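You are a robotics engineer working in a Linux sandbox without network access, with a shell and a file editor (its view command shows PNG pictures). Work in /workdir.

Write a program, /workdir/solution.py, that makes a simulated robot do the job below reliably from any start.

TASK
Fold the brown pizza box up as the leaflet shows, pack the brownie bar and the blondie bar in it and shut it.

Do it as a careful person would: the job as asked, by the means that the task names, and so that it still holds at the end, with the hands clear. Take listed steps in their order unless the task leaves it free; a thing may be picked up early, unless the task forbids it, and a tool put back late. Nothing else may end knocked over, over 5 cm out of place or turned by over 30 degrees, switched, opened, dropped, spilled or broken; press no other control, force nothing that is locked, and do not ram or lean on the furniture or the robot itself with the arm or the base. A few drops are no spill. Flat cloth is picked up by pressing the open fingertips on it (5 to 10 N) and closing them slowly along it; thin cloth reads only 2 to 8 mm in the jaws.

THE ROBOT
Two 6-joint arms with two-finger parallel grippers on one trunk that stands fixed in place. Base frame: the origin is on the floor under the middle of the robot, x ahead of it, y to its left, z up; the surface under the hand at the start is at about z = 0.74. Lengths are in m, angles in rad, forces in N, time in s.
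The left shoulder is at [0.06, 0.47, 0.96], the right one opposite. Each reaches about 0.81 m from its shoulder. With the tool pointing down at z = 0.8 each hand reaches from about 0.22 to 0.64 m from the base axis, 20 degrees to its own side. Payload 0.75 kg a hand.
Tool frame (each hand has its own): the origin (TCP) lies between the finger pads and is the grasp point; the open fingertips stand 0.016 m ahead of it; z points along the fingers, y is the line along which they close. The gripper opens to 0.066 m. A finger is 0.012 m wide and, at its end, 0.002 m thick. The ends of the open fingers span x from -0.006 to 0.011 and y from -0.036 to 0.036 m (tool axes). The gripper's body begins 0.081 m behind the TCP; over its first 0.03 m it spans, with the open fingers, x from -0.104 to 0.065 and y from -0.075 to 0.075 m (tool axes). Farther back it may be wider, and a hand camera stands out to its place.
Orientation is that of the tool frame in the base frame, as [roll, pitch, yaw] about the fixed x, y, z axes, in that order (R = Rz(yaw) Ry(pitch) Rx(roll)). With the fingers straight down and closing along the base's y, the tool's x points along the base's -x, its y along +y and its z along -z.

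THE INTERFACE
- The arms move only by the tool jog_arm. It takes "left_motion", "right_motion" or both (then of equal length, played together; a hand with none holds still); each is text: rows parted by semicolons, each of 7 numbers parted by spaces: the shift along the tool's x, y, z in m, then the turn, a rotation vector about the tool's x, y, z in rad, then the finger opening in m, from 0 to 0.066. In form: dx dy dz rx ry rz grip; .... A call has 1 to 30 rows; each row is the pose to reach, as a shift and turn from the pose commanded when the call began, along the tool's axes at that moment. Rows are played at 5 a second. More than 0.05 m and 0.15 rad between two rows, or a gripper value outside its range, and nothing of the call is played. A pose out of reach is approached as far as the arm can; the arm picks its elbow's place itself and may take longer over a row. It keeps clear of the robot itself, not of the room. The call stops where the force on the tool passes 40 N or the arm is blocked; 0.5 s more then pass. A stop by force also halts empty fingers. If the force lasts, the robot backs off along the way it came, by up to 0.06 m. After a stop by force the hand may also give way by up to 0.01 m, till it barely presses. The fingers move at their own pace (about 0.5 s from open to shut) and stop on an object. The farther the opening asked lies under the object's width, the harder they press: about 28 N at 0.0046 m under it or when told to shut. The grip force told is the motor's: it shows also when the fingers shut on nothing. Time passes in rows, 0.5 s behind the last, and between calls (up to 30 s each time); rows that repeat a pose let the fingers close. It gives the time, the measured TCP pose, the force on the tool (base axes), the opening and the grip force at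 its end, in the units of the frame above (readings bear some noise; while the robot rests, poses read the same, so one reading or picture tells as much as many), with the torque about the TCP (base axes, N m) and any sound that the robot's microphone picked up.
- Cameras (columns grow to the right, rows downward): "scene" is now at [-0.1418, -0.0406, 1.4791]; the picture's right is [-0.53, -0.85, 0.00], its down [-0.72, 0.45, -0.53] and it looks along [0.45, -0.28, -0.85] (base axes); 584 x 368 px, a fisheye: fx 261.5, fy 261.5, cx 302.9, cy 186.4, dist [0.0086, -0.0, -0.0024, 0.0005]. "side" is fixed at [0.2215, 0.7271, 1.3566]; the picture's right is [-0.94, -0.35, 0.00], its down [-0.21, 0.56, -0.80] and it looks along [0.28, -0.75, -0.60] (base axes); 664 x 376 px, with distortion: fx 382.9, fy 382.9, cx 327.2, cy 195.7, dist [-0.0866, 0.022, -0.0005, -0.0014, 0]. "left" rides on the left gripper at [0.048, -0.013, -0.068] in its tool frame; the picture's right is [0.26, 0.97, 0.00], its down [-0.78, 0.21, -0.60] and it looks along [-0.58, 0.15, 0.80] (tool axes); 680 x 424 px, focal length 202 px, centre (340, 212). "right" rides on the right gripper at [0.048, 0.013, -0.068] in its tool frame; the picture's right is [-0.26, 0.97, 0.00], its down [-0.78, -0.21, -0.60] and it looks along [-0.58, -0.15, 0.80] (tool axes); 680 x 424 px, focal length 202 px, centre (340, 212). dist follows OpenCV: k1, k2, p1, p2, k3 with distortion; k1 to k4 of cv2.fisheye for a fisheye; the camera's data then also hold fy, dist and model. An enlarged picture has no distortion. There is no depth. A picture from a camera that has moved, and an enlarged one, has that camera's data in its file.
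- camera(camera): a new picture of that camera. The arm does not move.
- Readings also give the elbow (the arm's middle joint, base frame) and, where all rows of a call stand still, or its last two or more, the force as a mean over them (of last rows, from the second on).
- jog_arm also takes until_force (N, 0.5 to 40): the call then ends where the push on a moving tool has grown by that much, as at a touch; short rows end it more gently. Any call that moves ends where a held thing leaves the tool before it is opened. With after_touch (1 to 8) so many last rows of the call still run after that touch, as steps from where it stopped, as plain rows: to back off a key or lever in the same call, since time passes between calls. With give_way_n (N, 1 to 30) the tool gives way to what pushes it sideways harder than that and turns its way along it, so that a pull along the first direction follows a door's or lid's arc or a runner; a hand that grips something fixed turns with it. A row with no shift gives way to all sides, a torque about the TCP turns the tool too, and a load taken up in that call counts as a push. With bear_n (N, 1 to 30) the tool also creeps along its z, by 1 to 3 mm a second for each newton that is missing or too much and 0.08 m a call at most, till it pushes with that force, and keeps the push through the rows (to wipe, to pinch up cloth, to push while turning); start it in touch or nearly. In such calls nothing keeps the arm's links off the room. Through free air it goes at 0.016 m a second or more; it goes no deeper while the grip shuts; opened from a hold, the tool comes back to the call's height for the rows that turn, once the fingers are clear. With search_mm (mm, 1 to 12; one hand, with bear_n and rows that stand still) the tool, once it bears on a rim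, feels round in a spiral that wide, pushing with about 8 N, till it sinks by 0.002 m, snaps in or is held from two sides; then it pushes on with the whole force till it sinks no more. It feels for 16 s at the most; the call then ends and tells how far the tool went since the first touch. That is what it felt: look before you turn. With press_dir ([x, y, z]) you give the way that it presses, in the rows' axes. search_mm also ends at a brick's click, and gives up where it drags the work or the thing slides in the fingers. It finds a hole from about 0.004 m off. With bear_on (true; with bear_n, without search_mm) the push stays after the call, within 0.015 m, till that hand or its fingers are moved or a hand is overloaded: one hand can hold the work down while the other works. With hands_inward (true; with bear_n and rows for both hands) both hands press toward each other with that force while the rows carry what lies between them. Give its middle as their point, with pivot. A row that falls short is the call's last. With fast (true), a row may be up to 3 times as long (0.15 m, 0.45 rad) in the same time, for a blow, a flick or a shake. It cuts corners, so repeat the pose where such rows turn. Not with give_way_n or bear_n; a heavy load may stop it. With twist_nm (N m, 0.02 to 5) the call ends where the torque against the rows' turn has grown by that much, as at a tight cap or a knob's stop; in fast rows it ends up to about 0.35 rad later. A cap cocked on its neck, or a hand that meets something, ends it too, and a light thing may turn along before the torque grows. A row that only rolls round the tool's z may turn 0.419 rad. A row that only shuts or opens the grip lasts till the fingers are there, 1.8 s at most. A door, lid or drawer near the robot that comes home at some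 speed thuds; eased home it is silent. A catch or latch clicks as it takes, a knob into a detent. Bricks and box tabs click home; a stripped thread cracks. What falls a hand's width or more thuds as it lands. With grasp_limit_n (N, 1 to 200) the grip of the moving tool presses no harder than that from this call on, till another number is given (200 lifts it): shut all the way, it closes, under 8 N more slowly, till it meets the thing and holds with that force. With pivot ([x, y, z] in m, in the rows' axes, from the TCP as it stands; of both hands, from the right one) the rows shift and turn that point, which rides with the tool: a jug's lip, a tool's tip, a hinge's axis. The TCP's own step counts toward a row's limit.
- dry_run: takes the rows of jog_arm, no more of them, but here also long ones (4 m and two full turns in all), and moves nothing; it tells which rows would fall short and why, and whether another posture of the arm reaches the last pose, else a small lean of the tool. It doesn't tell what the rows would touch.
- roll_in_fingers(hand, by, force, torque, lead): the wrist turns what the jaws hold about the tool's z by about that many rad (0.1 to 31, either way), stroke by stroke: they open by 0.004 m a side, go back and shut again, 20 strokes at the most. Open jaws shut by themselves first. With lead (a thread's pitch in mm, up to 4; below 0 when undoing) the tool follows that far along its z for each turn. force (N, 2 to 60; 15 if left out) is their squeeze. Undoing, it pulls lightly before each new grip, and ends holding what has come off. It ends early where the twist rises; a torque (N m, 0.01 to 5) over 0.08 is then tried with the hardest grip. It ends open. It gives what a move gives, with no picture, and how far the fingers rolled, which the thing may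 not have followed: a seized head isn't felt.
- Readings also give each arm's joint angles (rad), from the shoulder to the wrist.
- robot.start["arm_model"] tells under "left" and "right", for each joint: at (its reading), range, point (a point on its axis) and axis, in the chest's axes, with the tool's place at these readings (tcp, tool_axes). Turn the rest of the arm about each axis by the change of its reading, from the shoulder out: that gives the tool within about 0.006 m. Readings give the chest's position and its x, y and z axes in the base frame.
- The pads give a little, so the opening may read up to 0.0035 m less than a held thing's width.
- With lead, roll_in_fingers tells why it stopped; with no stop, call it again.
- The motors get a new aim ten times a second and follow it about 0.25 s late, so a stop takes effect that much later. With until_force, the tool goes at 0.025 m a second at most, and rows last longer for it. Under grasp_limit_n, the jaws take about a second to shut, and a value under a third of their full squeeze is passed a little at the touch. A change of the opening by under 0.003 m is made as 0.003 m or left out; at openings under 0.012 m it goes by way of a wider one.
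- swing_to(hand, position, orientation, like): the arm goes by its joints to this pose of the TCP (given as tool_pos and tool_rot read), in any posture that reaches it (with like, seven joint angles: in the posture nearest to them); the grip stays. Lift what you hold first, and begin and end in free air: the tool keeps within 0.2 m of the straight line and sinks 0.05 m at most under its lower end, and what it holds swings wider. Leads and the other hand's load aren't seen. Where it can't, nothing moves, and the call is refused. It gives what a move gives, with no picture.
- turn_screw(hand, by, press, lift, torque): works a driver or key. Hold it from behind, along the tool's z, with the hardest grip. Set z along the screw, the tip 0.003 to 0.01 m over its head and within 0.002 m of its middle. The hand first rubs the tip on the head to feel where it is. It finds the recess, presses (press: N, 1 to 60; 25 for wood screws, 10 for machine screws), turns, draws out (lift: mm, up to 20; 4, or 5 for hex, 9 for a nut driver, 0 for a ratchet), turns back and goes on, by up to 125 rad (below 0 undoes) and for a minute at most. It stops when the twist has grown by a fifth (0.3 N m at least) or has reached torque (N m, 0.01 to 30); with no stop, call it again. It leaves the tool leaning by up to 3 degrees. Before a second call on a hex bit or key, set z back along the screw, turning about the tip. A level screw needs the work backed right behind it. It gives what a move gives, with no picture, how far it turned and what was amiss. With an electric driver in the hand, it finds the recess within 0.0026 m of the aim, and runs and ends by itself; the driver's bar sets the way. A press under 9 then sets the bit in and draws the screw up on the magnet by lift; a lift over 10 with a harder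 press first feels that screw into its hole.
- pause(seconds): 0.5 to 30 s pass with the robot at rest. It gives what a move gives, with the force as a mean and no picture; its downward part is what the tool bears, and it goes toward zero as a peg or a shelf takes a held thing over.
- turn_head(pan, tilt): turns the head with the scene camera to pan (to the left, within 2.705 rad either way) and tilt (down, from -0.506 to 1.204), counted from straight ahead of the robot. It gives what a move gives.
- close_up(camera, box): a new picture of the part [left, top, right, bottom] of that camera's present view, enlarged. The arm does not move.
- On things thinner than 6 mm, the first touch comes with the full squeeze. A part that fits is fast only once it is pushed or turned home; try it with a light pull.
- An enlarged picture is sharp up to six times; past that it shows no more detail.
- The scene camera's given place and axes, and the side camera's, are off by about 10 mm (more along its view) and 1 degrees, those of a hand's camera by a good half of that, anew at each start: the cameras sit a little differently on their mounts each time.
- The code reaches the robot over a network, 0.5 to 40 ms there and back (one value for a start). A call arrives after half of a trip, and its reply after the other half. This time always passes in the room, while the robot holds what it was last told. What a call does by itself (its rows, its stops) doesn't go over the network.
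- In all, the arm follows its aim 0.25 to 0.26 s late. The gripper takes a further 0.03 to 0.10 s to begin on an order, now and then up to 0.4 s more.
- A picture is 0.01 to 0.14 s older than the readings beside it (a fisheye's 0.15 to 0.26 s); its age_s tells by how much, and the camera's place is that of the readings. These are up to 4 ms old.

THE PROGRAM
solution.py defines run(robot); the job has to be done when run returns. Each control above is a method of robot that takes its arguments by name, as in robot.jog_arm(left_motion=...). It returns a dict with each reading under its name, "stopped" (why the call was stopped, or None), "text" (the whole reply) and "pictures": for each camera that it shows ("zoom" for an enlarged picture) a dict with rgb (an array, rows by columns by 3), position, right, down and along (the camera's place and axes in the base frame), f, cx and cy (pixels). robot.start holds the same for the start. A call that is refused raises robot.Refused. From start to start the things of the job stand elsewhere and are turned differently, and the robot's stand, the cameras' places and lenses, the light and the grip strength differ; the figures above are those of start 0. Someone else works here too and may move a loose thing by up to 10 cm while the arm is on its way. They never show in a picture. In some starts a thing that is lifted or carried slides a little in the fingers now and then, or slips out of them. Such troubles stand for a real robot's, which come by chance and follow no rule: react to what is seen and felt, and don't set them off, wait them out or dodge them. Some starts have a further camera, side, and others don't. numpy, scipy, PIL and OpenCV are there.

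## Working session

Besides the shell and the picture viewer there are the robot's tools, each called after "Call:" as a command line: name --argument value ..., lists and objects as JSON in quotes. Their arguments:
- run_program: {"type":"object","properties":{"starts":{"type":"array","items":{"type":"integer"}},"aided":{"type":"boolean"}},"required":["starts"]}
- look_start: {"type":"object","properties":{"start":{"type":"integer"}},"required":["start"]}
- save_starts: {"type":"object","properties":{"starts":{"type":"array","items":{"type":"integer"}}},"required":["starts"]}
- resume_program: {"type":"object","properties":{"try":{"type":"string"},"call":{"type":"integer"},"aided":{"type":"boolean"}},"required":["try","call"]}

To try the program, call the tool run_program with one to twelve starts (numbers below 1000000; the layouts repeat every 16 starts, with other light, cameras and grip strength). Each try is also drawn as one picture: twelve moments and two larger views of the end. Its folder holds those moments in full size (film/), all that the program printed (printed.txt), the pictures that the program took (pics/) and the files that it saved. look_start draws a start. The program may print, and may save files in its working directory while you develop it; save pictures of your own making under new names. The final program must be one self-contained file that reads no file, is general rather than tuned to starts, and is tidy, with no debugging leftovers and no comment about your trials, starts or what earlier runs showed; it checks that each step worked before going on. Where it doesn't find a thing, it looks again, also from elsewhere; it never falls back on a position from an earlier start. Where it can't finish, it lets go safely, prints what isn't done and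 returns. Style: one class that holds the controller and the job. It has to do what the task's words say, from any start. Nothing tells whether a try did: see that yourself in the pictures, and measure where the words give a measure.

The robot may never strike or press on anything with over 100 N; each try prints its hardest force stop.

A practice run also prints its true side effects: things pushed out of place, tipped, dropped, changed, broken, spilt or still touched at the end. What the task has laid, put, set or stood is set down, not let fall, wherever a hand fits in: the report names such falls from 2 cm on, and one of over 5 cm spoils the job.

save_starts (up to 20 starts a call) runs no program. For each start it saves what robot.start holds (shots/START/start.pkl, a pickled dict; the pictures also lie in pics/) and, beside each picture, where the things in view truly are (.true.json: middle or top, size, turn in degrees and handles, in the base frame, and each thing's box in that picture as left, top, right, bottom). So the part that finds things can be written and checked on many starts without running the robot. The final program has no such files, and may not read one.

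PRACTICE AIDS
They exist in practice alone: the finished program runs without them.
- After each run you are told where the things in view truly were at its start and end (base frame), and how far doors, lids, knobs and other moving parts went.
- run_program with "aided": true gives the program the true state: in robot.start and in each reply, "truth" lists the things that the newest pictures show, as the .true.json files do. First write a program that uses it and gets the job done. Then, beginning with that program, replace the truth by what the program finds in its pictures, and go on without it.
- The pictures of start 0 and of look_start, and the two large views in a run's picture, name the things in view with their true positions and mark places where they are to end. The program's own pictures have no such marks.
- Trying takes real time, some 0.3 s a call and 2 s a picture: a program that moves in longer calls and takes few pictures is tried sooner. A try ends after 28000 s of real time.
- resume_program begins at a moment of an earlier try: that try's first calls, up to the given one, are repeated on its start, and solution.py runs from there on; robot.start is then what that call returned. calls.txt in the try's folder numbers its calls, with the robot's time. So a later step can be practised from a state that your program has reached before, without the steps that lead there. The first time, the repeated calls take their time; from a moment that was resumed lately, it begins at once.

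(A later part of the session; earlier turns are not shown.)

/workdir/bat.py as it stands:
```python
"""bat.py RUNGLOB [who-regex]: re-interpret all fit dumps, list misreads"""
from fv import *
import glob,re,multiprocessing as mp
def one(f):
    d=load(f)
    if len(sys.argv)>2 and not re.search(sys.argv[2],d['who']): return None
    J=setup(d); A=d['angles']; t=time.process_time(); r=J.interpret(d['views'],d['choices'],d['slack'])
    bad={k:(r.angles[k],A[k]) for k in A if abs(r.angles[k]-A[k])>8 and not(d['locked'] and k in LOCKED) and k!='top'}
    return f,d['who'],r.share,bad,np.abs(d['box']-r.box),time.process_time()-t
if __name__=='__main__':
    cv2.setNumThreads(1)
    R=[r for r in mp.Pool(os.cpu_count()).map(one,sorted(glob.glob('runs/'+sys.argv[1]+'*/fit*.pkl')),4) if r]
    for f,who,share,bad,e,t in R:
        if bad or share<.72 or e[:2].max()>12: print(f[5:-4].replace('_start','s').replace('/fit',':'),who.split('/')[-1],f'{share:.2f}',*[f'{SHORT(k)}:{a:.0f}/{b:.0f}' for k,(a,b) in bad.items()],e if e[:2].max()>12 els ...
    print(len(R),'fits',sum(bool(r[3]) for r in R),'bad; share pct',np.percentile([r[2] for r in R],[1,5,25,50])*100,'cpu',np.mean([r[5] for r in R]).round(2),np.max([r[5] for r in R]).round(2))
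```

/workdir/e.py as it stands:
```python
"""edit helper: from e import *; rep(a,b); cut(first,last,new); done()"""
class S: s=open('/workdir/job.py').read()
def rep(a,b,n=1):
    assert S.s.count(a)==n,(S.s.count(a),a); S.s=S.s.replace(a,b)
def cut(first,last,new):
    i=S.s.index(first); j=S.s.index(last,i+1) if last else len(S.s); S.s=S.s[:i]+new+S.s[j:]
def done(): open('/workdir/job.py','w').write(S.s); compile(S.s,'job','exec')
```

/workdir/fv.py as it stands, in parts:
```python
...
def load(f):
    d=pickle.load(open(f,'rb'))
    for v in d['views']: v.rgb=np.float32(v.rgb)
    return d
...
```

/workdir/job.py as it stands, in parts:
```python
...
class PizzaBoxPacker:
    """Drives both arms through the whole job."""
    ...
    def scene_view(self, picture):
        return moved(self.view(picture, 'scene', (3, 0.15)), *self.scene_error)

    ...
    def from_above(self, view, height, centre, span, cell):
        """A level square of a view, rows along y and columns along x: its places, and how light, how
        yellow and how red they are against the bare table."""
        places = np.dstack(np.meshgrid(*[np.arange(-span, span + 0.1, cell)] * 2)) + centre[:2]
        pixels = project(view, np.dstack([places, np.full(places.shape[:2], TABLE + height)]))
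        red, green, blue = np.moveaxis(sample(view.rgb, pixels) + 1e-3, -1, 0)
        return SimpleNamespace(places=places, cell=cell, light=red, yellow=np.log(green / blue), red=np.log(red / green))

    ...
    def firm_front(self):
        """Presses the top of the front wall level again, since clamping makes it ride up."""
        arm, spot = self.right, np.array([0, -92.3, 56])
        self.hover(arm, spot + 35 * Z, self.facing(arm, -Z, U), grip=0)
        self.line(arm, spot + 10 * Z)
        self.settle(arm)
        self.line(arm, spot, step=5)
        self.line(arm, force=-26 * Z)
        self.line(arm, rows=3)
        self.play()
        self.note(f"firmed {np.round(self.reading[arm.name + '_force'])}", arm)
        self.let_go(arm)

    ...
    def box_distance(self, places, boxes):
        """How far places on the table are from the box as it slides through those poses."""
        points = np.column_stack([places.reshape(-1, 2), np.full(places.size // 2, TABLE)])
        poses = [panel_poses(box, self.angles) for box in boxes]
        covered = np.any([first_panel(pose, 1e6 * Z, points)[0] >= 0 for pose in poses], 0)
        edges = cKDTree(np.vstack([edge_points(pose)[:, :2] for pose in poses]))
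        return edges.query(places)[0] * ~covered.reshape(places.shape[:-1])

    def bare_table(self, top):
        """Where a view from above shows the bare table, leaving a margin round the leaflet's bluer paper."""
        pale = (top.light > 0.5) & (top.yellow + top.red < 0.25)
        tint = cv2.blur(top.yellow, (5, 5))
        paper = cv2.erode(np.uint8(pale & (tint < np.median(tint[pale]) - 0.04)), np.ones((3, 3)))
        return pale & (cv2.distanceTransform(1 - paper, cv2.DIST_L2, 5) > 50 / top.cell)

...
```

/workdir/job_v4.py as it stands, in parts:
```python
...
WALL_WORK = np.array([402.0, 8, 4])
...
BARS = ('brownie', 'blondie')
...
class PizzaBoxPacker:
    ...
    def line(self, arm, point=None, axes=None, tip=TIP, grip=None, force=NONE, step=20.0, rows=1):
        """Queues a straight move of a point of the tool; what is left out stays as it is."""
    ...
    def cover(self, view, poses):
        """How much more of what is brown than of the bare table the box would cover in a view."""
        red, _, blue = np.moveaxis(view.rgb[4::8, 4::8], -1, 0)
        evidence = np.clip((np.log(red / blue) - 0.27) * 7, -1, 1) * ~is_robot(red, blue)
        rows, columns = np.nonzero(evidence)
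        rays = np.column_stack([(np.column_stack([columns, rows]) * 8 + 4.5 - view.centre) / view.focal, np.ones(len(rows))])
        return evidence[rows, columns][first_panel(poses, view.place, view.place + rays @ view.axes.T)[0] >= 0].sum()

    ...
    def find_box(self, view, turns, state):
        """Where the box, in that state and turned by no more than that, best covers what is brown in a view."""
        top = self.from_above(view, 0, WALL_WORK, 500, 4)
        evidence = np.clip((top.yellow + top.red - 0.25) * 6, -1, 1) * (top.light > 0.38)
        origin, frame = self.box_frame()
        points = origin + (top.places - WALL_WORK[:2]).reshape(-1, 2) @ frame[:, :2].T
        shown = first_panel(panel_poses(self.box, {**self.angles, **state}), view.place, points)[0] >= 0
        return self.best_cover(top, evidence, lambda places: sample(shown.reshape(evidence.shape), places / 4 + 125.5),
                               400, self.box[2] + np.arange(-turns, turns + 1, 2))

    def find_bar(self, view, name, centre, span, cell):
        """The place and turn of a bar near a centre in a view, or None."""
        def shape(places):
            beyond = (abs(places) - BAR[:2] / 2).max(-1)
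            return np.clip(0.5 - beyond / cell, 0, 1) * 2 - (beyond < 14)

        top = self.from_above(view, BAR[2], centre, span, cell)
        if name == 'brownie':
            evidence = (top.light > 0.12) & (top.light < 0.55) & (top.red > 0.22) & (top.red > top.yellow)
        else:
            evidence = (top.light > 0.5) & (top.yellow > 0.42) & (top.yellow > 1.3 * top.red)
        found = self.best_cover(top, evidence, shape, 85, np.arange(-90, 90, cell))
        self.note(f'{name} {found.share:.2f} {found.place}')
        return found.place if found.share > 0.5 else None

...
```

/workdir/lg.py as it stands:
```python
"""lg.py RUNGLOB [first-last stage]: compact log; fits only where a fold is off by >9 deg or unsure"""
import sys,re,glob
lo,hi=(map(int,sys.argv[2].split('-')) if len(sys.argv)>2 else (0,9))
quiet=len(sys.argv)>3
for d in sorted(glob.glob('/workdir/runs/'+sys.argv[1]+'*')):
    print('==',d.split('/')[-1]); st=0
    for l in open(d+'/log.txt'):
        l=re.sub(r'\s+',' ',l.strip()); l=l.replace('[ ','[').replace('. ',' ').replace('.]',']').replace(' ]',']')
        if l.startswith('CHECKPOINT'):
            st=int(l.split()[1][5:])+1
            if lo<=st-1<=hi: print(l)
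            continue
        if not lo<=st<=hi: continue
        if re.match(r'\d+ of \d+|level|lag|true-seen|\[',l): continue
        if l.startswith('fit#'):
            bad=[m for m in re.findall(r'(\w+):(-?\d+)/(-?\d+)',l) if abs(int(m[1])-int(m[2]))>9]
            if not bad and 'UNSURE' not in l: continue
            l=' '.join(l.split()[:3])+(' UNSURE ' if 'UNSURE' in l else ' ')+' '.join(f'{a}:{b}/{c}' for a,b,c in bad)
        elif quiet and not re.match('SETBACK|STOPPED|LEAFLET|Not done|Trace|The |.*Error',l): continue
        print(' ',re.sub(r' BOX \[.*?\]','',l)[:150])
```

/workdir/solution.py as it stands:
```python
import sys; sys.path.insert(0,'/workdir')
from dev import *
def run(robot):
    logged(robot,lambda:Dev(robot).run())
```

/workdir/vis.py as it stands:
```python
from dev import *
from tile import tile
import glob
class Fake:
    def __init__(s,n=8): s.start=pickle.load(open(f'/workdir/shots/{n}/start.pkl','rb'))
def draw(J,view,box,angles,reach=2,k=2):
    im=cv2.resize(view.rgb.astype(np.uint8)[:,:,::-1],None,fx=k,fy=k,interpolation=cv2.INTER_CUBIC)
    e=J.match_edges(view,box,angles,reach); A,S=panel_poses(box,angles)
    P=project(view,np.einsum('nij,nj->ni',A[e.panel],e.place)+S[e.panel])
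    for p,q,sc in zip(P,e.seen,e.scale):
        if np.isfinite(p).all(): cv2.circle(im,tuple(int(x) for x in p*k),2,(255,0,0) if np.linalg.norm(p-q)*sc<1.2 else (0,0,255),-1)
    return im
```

```bash
cd /workdir && grep -h HIGH runs/052*/log.txt | tr -s ' ' | cut -d' ' -f3- | tr '\n' ';'; echo; python3 lg.py 052_start16 7-7; grep -A1 STOPPED runs/052_start16/log.txt | head -2 | cut -c1-200
```

```text
pry/pry_side right [-8. -4. 32.] [ 7. 0. -27.];pry/pry_side left [-6. 6. 32.] [ 0. 0. -27.];pry/pry_side right [-9. -6. 32.] [ 7. 0. -27.];crease_side/raise_sides right [-5. -5. 32.] [ 0. 0. -25.];crease_side/raise_sides right [-5. -5. 34.] [ 0. 0. -25.];crease_side/raise_sides right [-6. -5. 33.] [ 0. 0. -25.];crease_side/raise_sides right [-5. -5. 33.] [ 0. 0. -25.];crease_side/raise_sides right [-4. -4. 34.] [ 0. 0. -25.];catch/pry_lid left [-9. 3. 32.] [0. 0. 0.];crease_side/raise_sides right [-1. -0. 34.] [ 0. 0. -25.];pry/pry_side left [ 2. -0. 33.] [ 0. 0. -27.];catch/pry left [ 1. -1. 33.] [ 0. 0. -27.];pry/pry_side left [ 2. -2. 33.] [ 0. 0. -27.];pry/pry_side right [-2. -5. 33.] [ 0. 0. -27.];catch/pry right [-3. -7. 33.] [ 0. 0. -27.];pry/pry_side right [-8. -6. 32.] [ 7. 0. -27.];pry/pry_side left [-6. 6. 32.] [ 0. 0. -27.];pry/pry_side left [-3. 6. 33.] [ -2. 0. -27.];catch/pry right [-2. -4. 34.] [ 0. 0. -27.];pry/pry_side right [-10. -6. 32.] [ 7. 0. -27.];
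== 052_start16
  brownie 0.92 [294 -288 18] back=20 lid=2 flap=65
  brownie 0.91 [295.5 -292.5 16.5]
  brownie 0.89 [294 -292.5 16.5]
  gripped 0.0422 5.1 err [-2.8 1 6.4]
  STOPPED 300 move_bar/pack stopped in row 10 (right hand): the held thing left the tool; the commanded pose is now th
  brownie 0.06 [316.7 -200 16.5]
  brownie 0.93 [314 -236 18]
  brownie 0.91 [317 -239 16.5]
  brownie 0.90 [315.5 -239 16.5]
  gripped 0.0429 4.7 err [-3 -1.9 7.5]
  down err [0.6 -0.5 9.7]
  brownie 0.97 [417.2 -63.9 9]
  packed [6.4 -30.7 0] -0
  blondie 0.93 [530 -288 2]
  blondie 0.91 [533 -294 3]
  blondie 0.88 [533 -294 3]
  gripped 0.0492 5.3 err [-0.7 2.7 7.5]
  STOPPED 348 grip_bar/pick_bar stopped in row 4 (right hand): the held thing left the tool; the commanded pose is now the
  blondie 0.89 [531.5 -294 3]
  blondie 0.89 [531.5 -294 3]
  gripped 0.0492 5.4 err [-1.5 3.7 9.8]
  STOPPED 361 move_bar/pack stopped in row 6 (right hand): the held thing left the tool; the commanded pose is now the
  blondie 0.00 [249.4 -143.1 88.5]
  blondie 0.96 [526 -292 6]
  blondie 0.91 [530.5 -295 6]
  blondie 0.87 [529 -295 6]
  gripped 0.0496 3.9 err [-0.6 -1 6.1]
  down err [-0 -0.1 8.6]
  blondie 0.96 [400.6 6.1 9]
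  packed [2.7 41.8 0] 0
CHECKPOINT stage7 call 394 t 804.3 cpu 43
STOPPED 300 move_bar/pack stopped in row 10 (right hand): the held thing left the tool; the commanded pose is now th
  fit#306 move_bar 490/543  dbox [-3.4 -6.6 -0.5] true-fit [-3.4  2.   0.2] NW:94/91
```

```bash
cd /workdir && cat > col.py <<'EOF'
"""colour statistics of card, table and bars in scene pictures"""
from fv import *
import glob,json
BOX={0:(379,-23,23),1:(434,38,12),2:(359,-51,2),3:(314,155,40),4:(343,-25,-17),5:(396,-21,-16),6:(323,17,-20),7:(388,51,32),8:(431,24,6),9:(344,151,25),10:(317,-10,7),11:(370,22,-6),12:(380,7,20),13:(400,31,-12),14:(310,174,39),15:(461,14,12)}
def truth(n): return {t['name']:t for f in glob.glob(f'/workdir/shots/{n%16}/pics/*.true.json') for t in json.load(open(f))['things']}
def pic(f):
    j=json.load(open(f[:-3]+'json')); j['rgb']=cv2.imread(f)[:,:,::-1]; return j
def sources():
    for d in sorted(glob.glob('runs/0[45]*_start*')):
        n=int(d.split('start')[1]); F=sorted(glob.glob(d+'/pics/*_scene.png'))
        if len(F)>1 and int(F[1].split('/')[-1][:3])<9 and d[5:8]>='047': yield n,'run',F[1]
    for d in sorted(glob.glob('shots/*')): yield int(d[6:]),'shot',d+'/pics/000_scene.png'
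if __name__=='__main__':
  seen=set(); R=[]
  for n,kind,f in sources():
    if (n,kind) in seen: continue
    seen.add((n,kind)); J=PizzaBoxPacker(Fake(0)); v=J.scene_view(pic(f)); b=np.array(BOX[n%16],float); T=truth(n)
    top=J.from_above(v,0,WALL_WORK,400,4); d=J.box_distance(top.places,[b]); ok=(top.light>.45)&(top.places[...,0]>235)
    B=top.yellow+top.red; card=B[(cv2.erode(np.uint8(d==0),np.ones((9,9)))>0)&ok]; tab=B[(d>25)&(d<90)&(top.light>.7)&(B<.22)]
    if len(card)<100: continue
    row=[n,kind=='run',v.exposure,*np.percentile(card,[20,50])*100,*np.percentile(tab,[50,95])*100]
    for name in BARS:
        t=T[name+' bar']; q=J.from_above(v,18,np.array(t['centre'])*1000,12,3); row+=[100*np.median(x) for x in (q.light,q.yellow,q.red)]
    R.append(row)
  R=np.array(R); print('n run exp | card20 card50 | tab50 tab95 | brownie l y r | blondie l y r')
  R=R[np.argsort(R[:,4])]
  for r in list(R[:12])+list(R[-4:]): print(' '.join(f'{x:4.0f}' for x in r))
  for p in (0,10,50,90,100): print('pct',p,' '.join(f'{x:4.0f}' for x in np.percentile(R,p,axis=0)[2:]))
  print(len(R))
EOF
python3 col.py
```

```text
n run exp | card20 card50 | tab50 tab95 | brownie l y r | blondie l y r
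  19    1  245   27   29   -0    2   46   17   32  100   41   13
1019    0  223   29   31    1    4   37   18   36   83   57   21
  30    1  239   31   32   -0    5   49   20   38   99   46   13
1011    0  249   31   32   -0    2   43   17   35   99   46   14
1007    0  221   30   33    2    7   44   15   34   90   54   19
1003    0  232   30   33    0    7   42   23   41   80   59   26
1006    0  233   32   34    0    8   48   19   36   99   48   14
  29    1  238   31   34    2    6   40   20   35   92   53   17
   4    0  250   30   35    0    5   48   16   35   78   53   24
   6    0  258   32   36   -0    6   44   22   37   92   56   18
1002    0  240   33   36    2    8   37   19   36   88   52   18
  12    0  229   33   36    1    4   42   16   37   93   53   18
   1    0  227   44   47    4   17   39   26   41   83   65   27
  20    1  214   44   48    3    8   38   27   41   80   65   29
  13    1  203   46   49    3   11   34   27   43   82   65   29
  13    0  214   52   56    6   10   27   37   48   72   71   34
pct 0  166   27   29   -1    2   27    5    2   58   21   10
pct 10  207   31   34   -0    4   36   16   34   76   44   13
pct 50  229   38   40    1    7   40   19   37   89   54   21
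pct 90  248   43   46    3   10   46   24   41   98   64   29
pct 100  259   52   56    6   17   89   37   48  100   71   34
58
```

```bash
cd /workdir && cat > tmp/ed.py <<'EOF'
import sys; sys.path.insert(0,'/workdir')
from e import *
rep("np.clip((top.yellow + top.red - 0.25) * 6, -1, 1) * (top.light > 0.38)","np.clip((top.yellow + top.red - 0.17) * 9, -1, 1) * (top.light > 0.45)")
rep("np.clip((np.log(red / blue) - 0.27) * 7, -1, 1)","np.clip((np.log(red / blue) - 0.22) * 9, -1, 1)")
rep("(top.light > 0.12) & (top.light < 0.55) & (top.red > 0.22) & (top.red > top.yellow)","(top.light > 0.12) & (top.light < 0.65) & (top.red > 0.2) & (top.red > top.yellow)")
rep("(top.light > 0.5) & (top.yellow > 0.42) & (top.yellow > 1.3 * top.red)","(top.light > 0.5) & (top.red > 0.04) & (top.yellow > top.red + 0.2)")
rep("pale = (top.light > 0.5) & (top.yellow + top.red < 0.25)","pale = (top.light > 0.55) & (top.yellow + top.red < 0.21)")
rep("""        self.line(arm, force=-26 * Z)
        self.line(arm, rows=3)
""","""        self.line(arm, force=-25 * Z)
        self.line(arm, force=arm.force, rows=3)
""")
done()
EOF
python3 tmp/ed.py; cat > tmp/q.py <<'EOF'
import sys; sys.path.insert(0,'/workdir')
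from col import *
import job_v4, multiprocessing as mp
def mk(cls):
    J=cls(Fake(0)); J.out=[]; J.note=lambda t,*a:J.out.append(float(t.split()[1])); return J
def scene(a):
    n,f=a; J=mk(PizzaBoxPacker); v=J.scene_view(pic(f)); b=J.find_box(v,90,{}); T=truth(n); o=[n,100*b.share,np.linalg.norm((b.place-BOX[n%16])*(1,1,3))]
    for name in BARS:
        p=J.find_bar(v,name,WALL_WORK,600,4); o+=[100*J.out[-1],999 if p is None else np.linalg.norm(p[:2]-np.array(T[name+' bar']['centre'][:2])*1000)]
    return o
def inbox(f):
    d=load(f)
    if 'locate' not in d['who'] and 0: return
    o=[]
    for cls in (job_v4.PizzaBoxPacker,PizzaBoxPacker):
        J=mk(cls)
        for name in BARS: J.find_bar(d['views'][0],name,d['est'],150,3)
        o+=J.out
    return f[5:-4],*np.round(np.array(o)*100)
if __name__=='__main__':
    P=mp.Pool(2); S={}
    for n,k,f in sources(): S.setdefault((n,k),f)
    for kind in ('run','shot'):
        R=np.array(P.map(scene,[(n,f) for (n,k),f in S.items() if k==kind])); print(kind,len(R),'min',R.min(0).round(),'med',np.median(R,0).round(),'max',R.max(0).round())
        for r in R:
            if r[1]<42 or r[3]<70 or r[5]<70 or r[2::2].max()>40: print('  ',r.round())
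    F=[f"{d}/fit{int(l.split()[0][4:]):03d}.pkl" for d in sorted(glob.glob('runs/05[02]_start*')) for l in open(d+'/log.txt') if ' move_bar ' in l and 'fit#' in l]
    R=P.map(inbox,F); A=np.array([r[1:] for r in R]); print('old brownie, blondie | new'); print(*[np.sort(A[:,k]).astype(int) for k in range(4)],sep='\n')
EOF
export OMP_NUM_THREADS=1 OPENBLAS_NUM_THREADS=1; python3 tmp/q.py
```

```text
run 22 min [ 0. 53.  9. 80.  2. 88.  3.] med [15. 88. 16. 90. 12. 94. 14.] max [ 31. 100.  30.  95.  33.  97.  42.]
   [ 9. 74. 30. 80. 33. 91. 42.]
shot 36 min [ 0. 54.  2. 69.  4. 80.  3.] med [1002.   82.   16.   90.   14.   94.   17.] max [1070.   99.   38.   95.   34.   97.   38.]
   [13. 80.  5. 69.  6. 92.  6.]
old brownie, blondie | new
[ 1 63 66 75 75 78 82 82 84 85 85 86 87 88 88 89 92 94 95 95 95 96 96 96 96 97 97 97 98 98]
[ 0  0  0  0  1  1  3  3  4  5  9 11 13 35 40 62 73 77 87 89 93 93 94 94 95 95 96 96 96 96]
[ 1 64 66 75 75 78 82 82 84 86 86 86 87 88 88 89 93 94 95 95 95 96 96 96 96 97 97 97 98 98]
[ 0  0  0  0  0  0  0  0  0  0  0  0  0  1  2 17 18 88 88 92 93 94 94 94 95 95 95 95 95 96]
```

```bash
cd /workdir && export OMP_NUM_THREADS=1 OPENBLAS_NUM_THREADS=1; python3 bat.py "05[02]" | grep -v "inner:[23][0-9]/[12][0-9] $\|NBE:7"
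```

```text
050s1:131 update 0.89 inner:12/-0 
050s1:138 update 0.88 inner:-0/24 
050s10:297 update 0.85 FW:36/52 
050s10:300 update 0.86 FW:36/52 
050s14:239 update 0.98 inner:106/91 
050s2:166 update 0.99 NFE:80/90 
050s2:268 update 0.90 FW:36/52 
050s5:137 update 0.87 inner:8/20 
050s5:172 update 0.97 inner:97/87 
050s9:230 update 0.97 inner:105/90 
052s24:359 update 0.93 flap:74/87 
052s25:218 update 0.98 inner:104/90 
052s28:130 update 0.93 inner:12/-0 
052s28:169 update 0.96 NFE:80/90 
052s29:130 update 0.85 inner:9/-0 
052s29:165 update 0.96 inner:115/91 
619 fits 29 bad; share pct [81.7 86.1 91.3 93.9] cpu 0.64 5.45
```

```bash
cd /workdir && grep -n "turn_head\|pause" runs/051_start24/calls.txt | awk '{printf "%s:%s:%s ",$1,$2,substr($4,1,1)}' | sed -E 's/[0-9]+:([0-9]+:)/\1/g'; echo; ls runs/051_start24/pics/*.png | sed 's|.*/||; s/.png//' | awk -F_ '$1>100 && $1<290' | tr '\n' ' '
```

```text
2:4.7:t 3:5.8:p 33:47.2:t 34:48.4:p 37:50.4:t 38:51.6:p 92:165.6:p 106:192.1:p 116:215.8:p 125:237.2:p 134:258.9:p 150:291.6:p 185:392.3:t 186:393.4:p 214:487.3:t 215:488.4:p 259:616.4:p 272:648.6:p 286:682.7:p 334:788.5:p 342:805.8:p 350:831.8:p 358:848.8:p 366:874.8:p 374:895.7:p 380:908.2:t 381:909.3:p 406:949.6:t 407:950.8:p 443:1026.4:p 
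101_left 102_zoom 107_left 108_zoom 117_left 118_zoom 124_right 125_zoom 133_right 134_zoom 138_right 139_zoom 145_right 146_zoom 148_right 149_zoom 155_right 156_zoom 159_right 160_zoom 166_right 167_zoom 169_right 170_zoom 177_right 178_zoom 184_right 185_zoom 209_left 212_right 214_zoom 223_scene 226_left 229_right 231_zoom 255_scene 258_left 261_right 263_zoom 285_left 289_right 
```

```bash
cd /workdir && ls && cat build.py && wc job.py
```

```text
__pycache__
bat.py
build.py
col.py
dev.py
e.py
edit1.py
edit2.py
edit3.py
ev.py
evs.py
final.py
final_v1.py
fing.py
flat0.py
fv.py
geo.py
job.py
job_v1.py
job_v2.py
job_v3.py
job_v4.py
kin0.py
lg.py
lib0.py
lib1.py
mk.sh
mock.py
mont.py
pics
raw.py
runs
shots
show.py
solution.py
srch.py
start0
t1.py
t10.py
t11.py
t12.py
t13.py
t14.py
t15.py
t16.py
t17.py
t18.py
t19.py
t2.py
t20.py
t21.py
t22.py
t3.py
t4.py
t5.py
t6.py
t7.py
t8.py
t9.py
tile.py
tmp
top.py
vis.py
"""job.py -> solution.py (tidy final); `build.py dev` writes the dev stub instead"""
import sys,re,ast,subprocess
if sys.argv[1:]==['dev']:
    open('/workdir/solution.py','w').write("import sys; sys.path.insert(0,'/workdir')\nfrom dev import *\ndef run(robot):\n    logged(robot,lambda:Dev(robot).run())\n"); sys.exit()
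out=[]
for l in open('/workdir/job.py').read().split('\n'):
    t=l.strip()
    if t.startswith(('self.note','self.save(')) or t.endswith('# dev'): continue
    out.append(l.replace('def run(self, first=0):','def run(self):'))
s='\n'.join(out).rstrip()+'\n\n\ndef run(robot):\n    PizzaBoxPacker(robot).run()\n'
compile(s,'solution','exec'); assert 'note' not in s.replace('denote','') and 'truth' not in s
open('/workdir/solution.py','w').write(s); open('/workdir/final.py','w').write(s)
# unused names
tree=ast.parse(s); loads={n.id for n in ast.walk(tree) if isinstance(n,ast.Name) and isinstance(n.ctx,ast.Load)}|{n.attr for n in ast.walk(tree) if isinstance(n,ast.Attribute) and isinstance(n.ctx,ast.Load)}
for f in ast.walk(tree):
    if isinstance(f,ast.FunctionDef):
        if f.name not in loads and f.name not in('__init__','run'): print('unused function',f.name)
        L={n.id for n in ast.walk(f) if isinstance(n,ast.Name) and isinstance(n.ctx,ast.Load)}
        for n in ast.walk(f):
            k=n.id if isinstance(n,ast.Name) and isinstance(n.ctx,ast.Store) else n.arg if isinstance(n,ast.arg) else None
            if k and k not in L and k not in('_','self'): print('unused',k,'in',f.name)
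for n in tree.body:
    if isinstance(n,ast.Assign):
        for m in ast.walk(n.targets[0]):
            if isinstance(m,ast.Name) and m.id not in loads: print('unused constant',m.id)
print(len(s.split('\n')),'lines; longest',max(map(len,s.split('\n'))))
 1644 10196 85287 job.py
```

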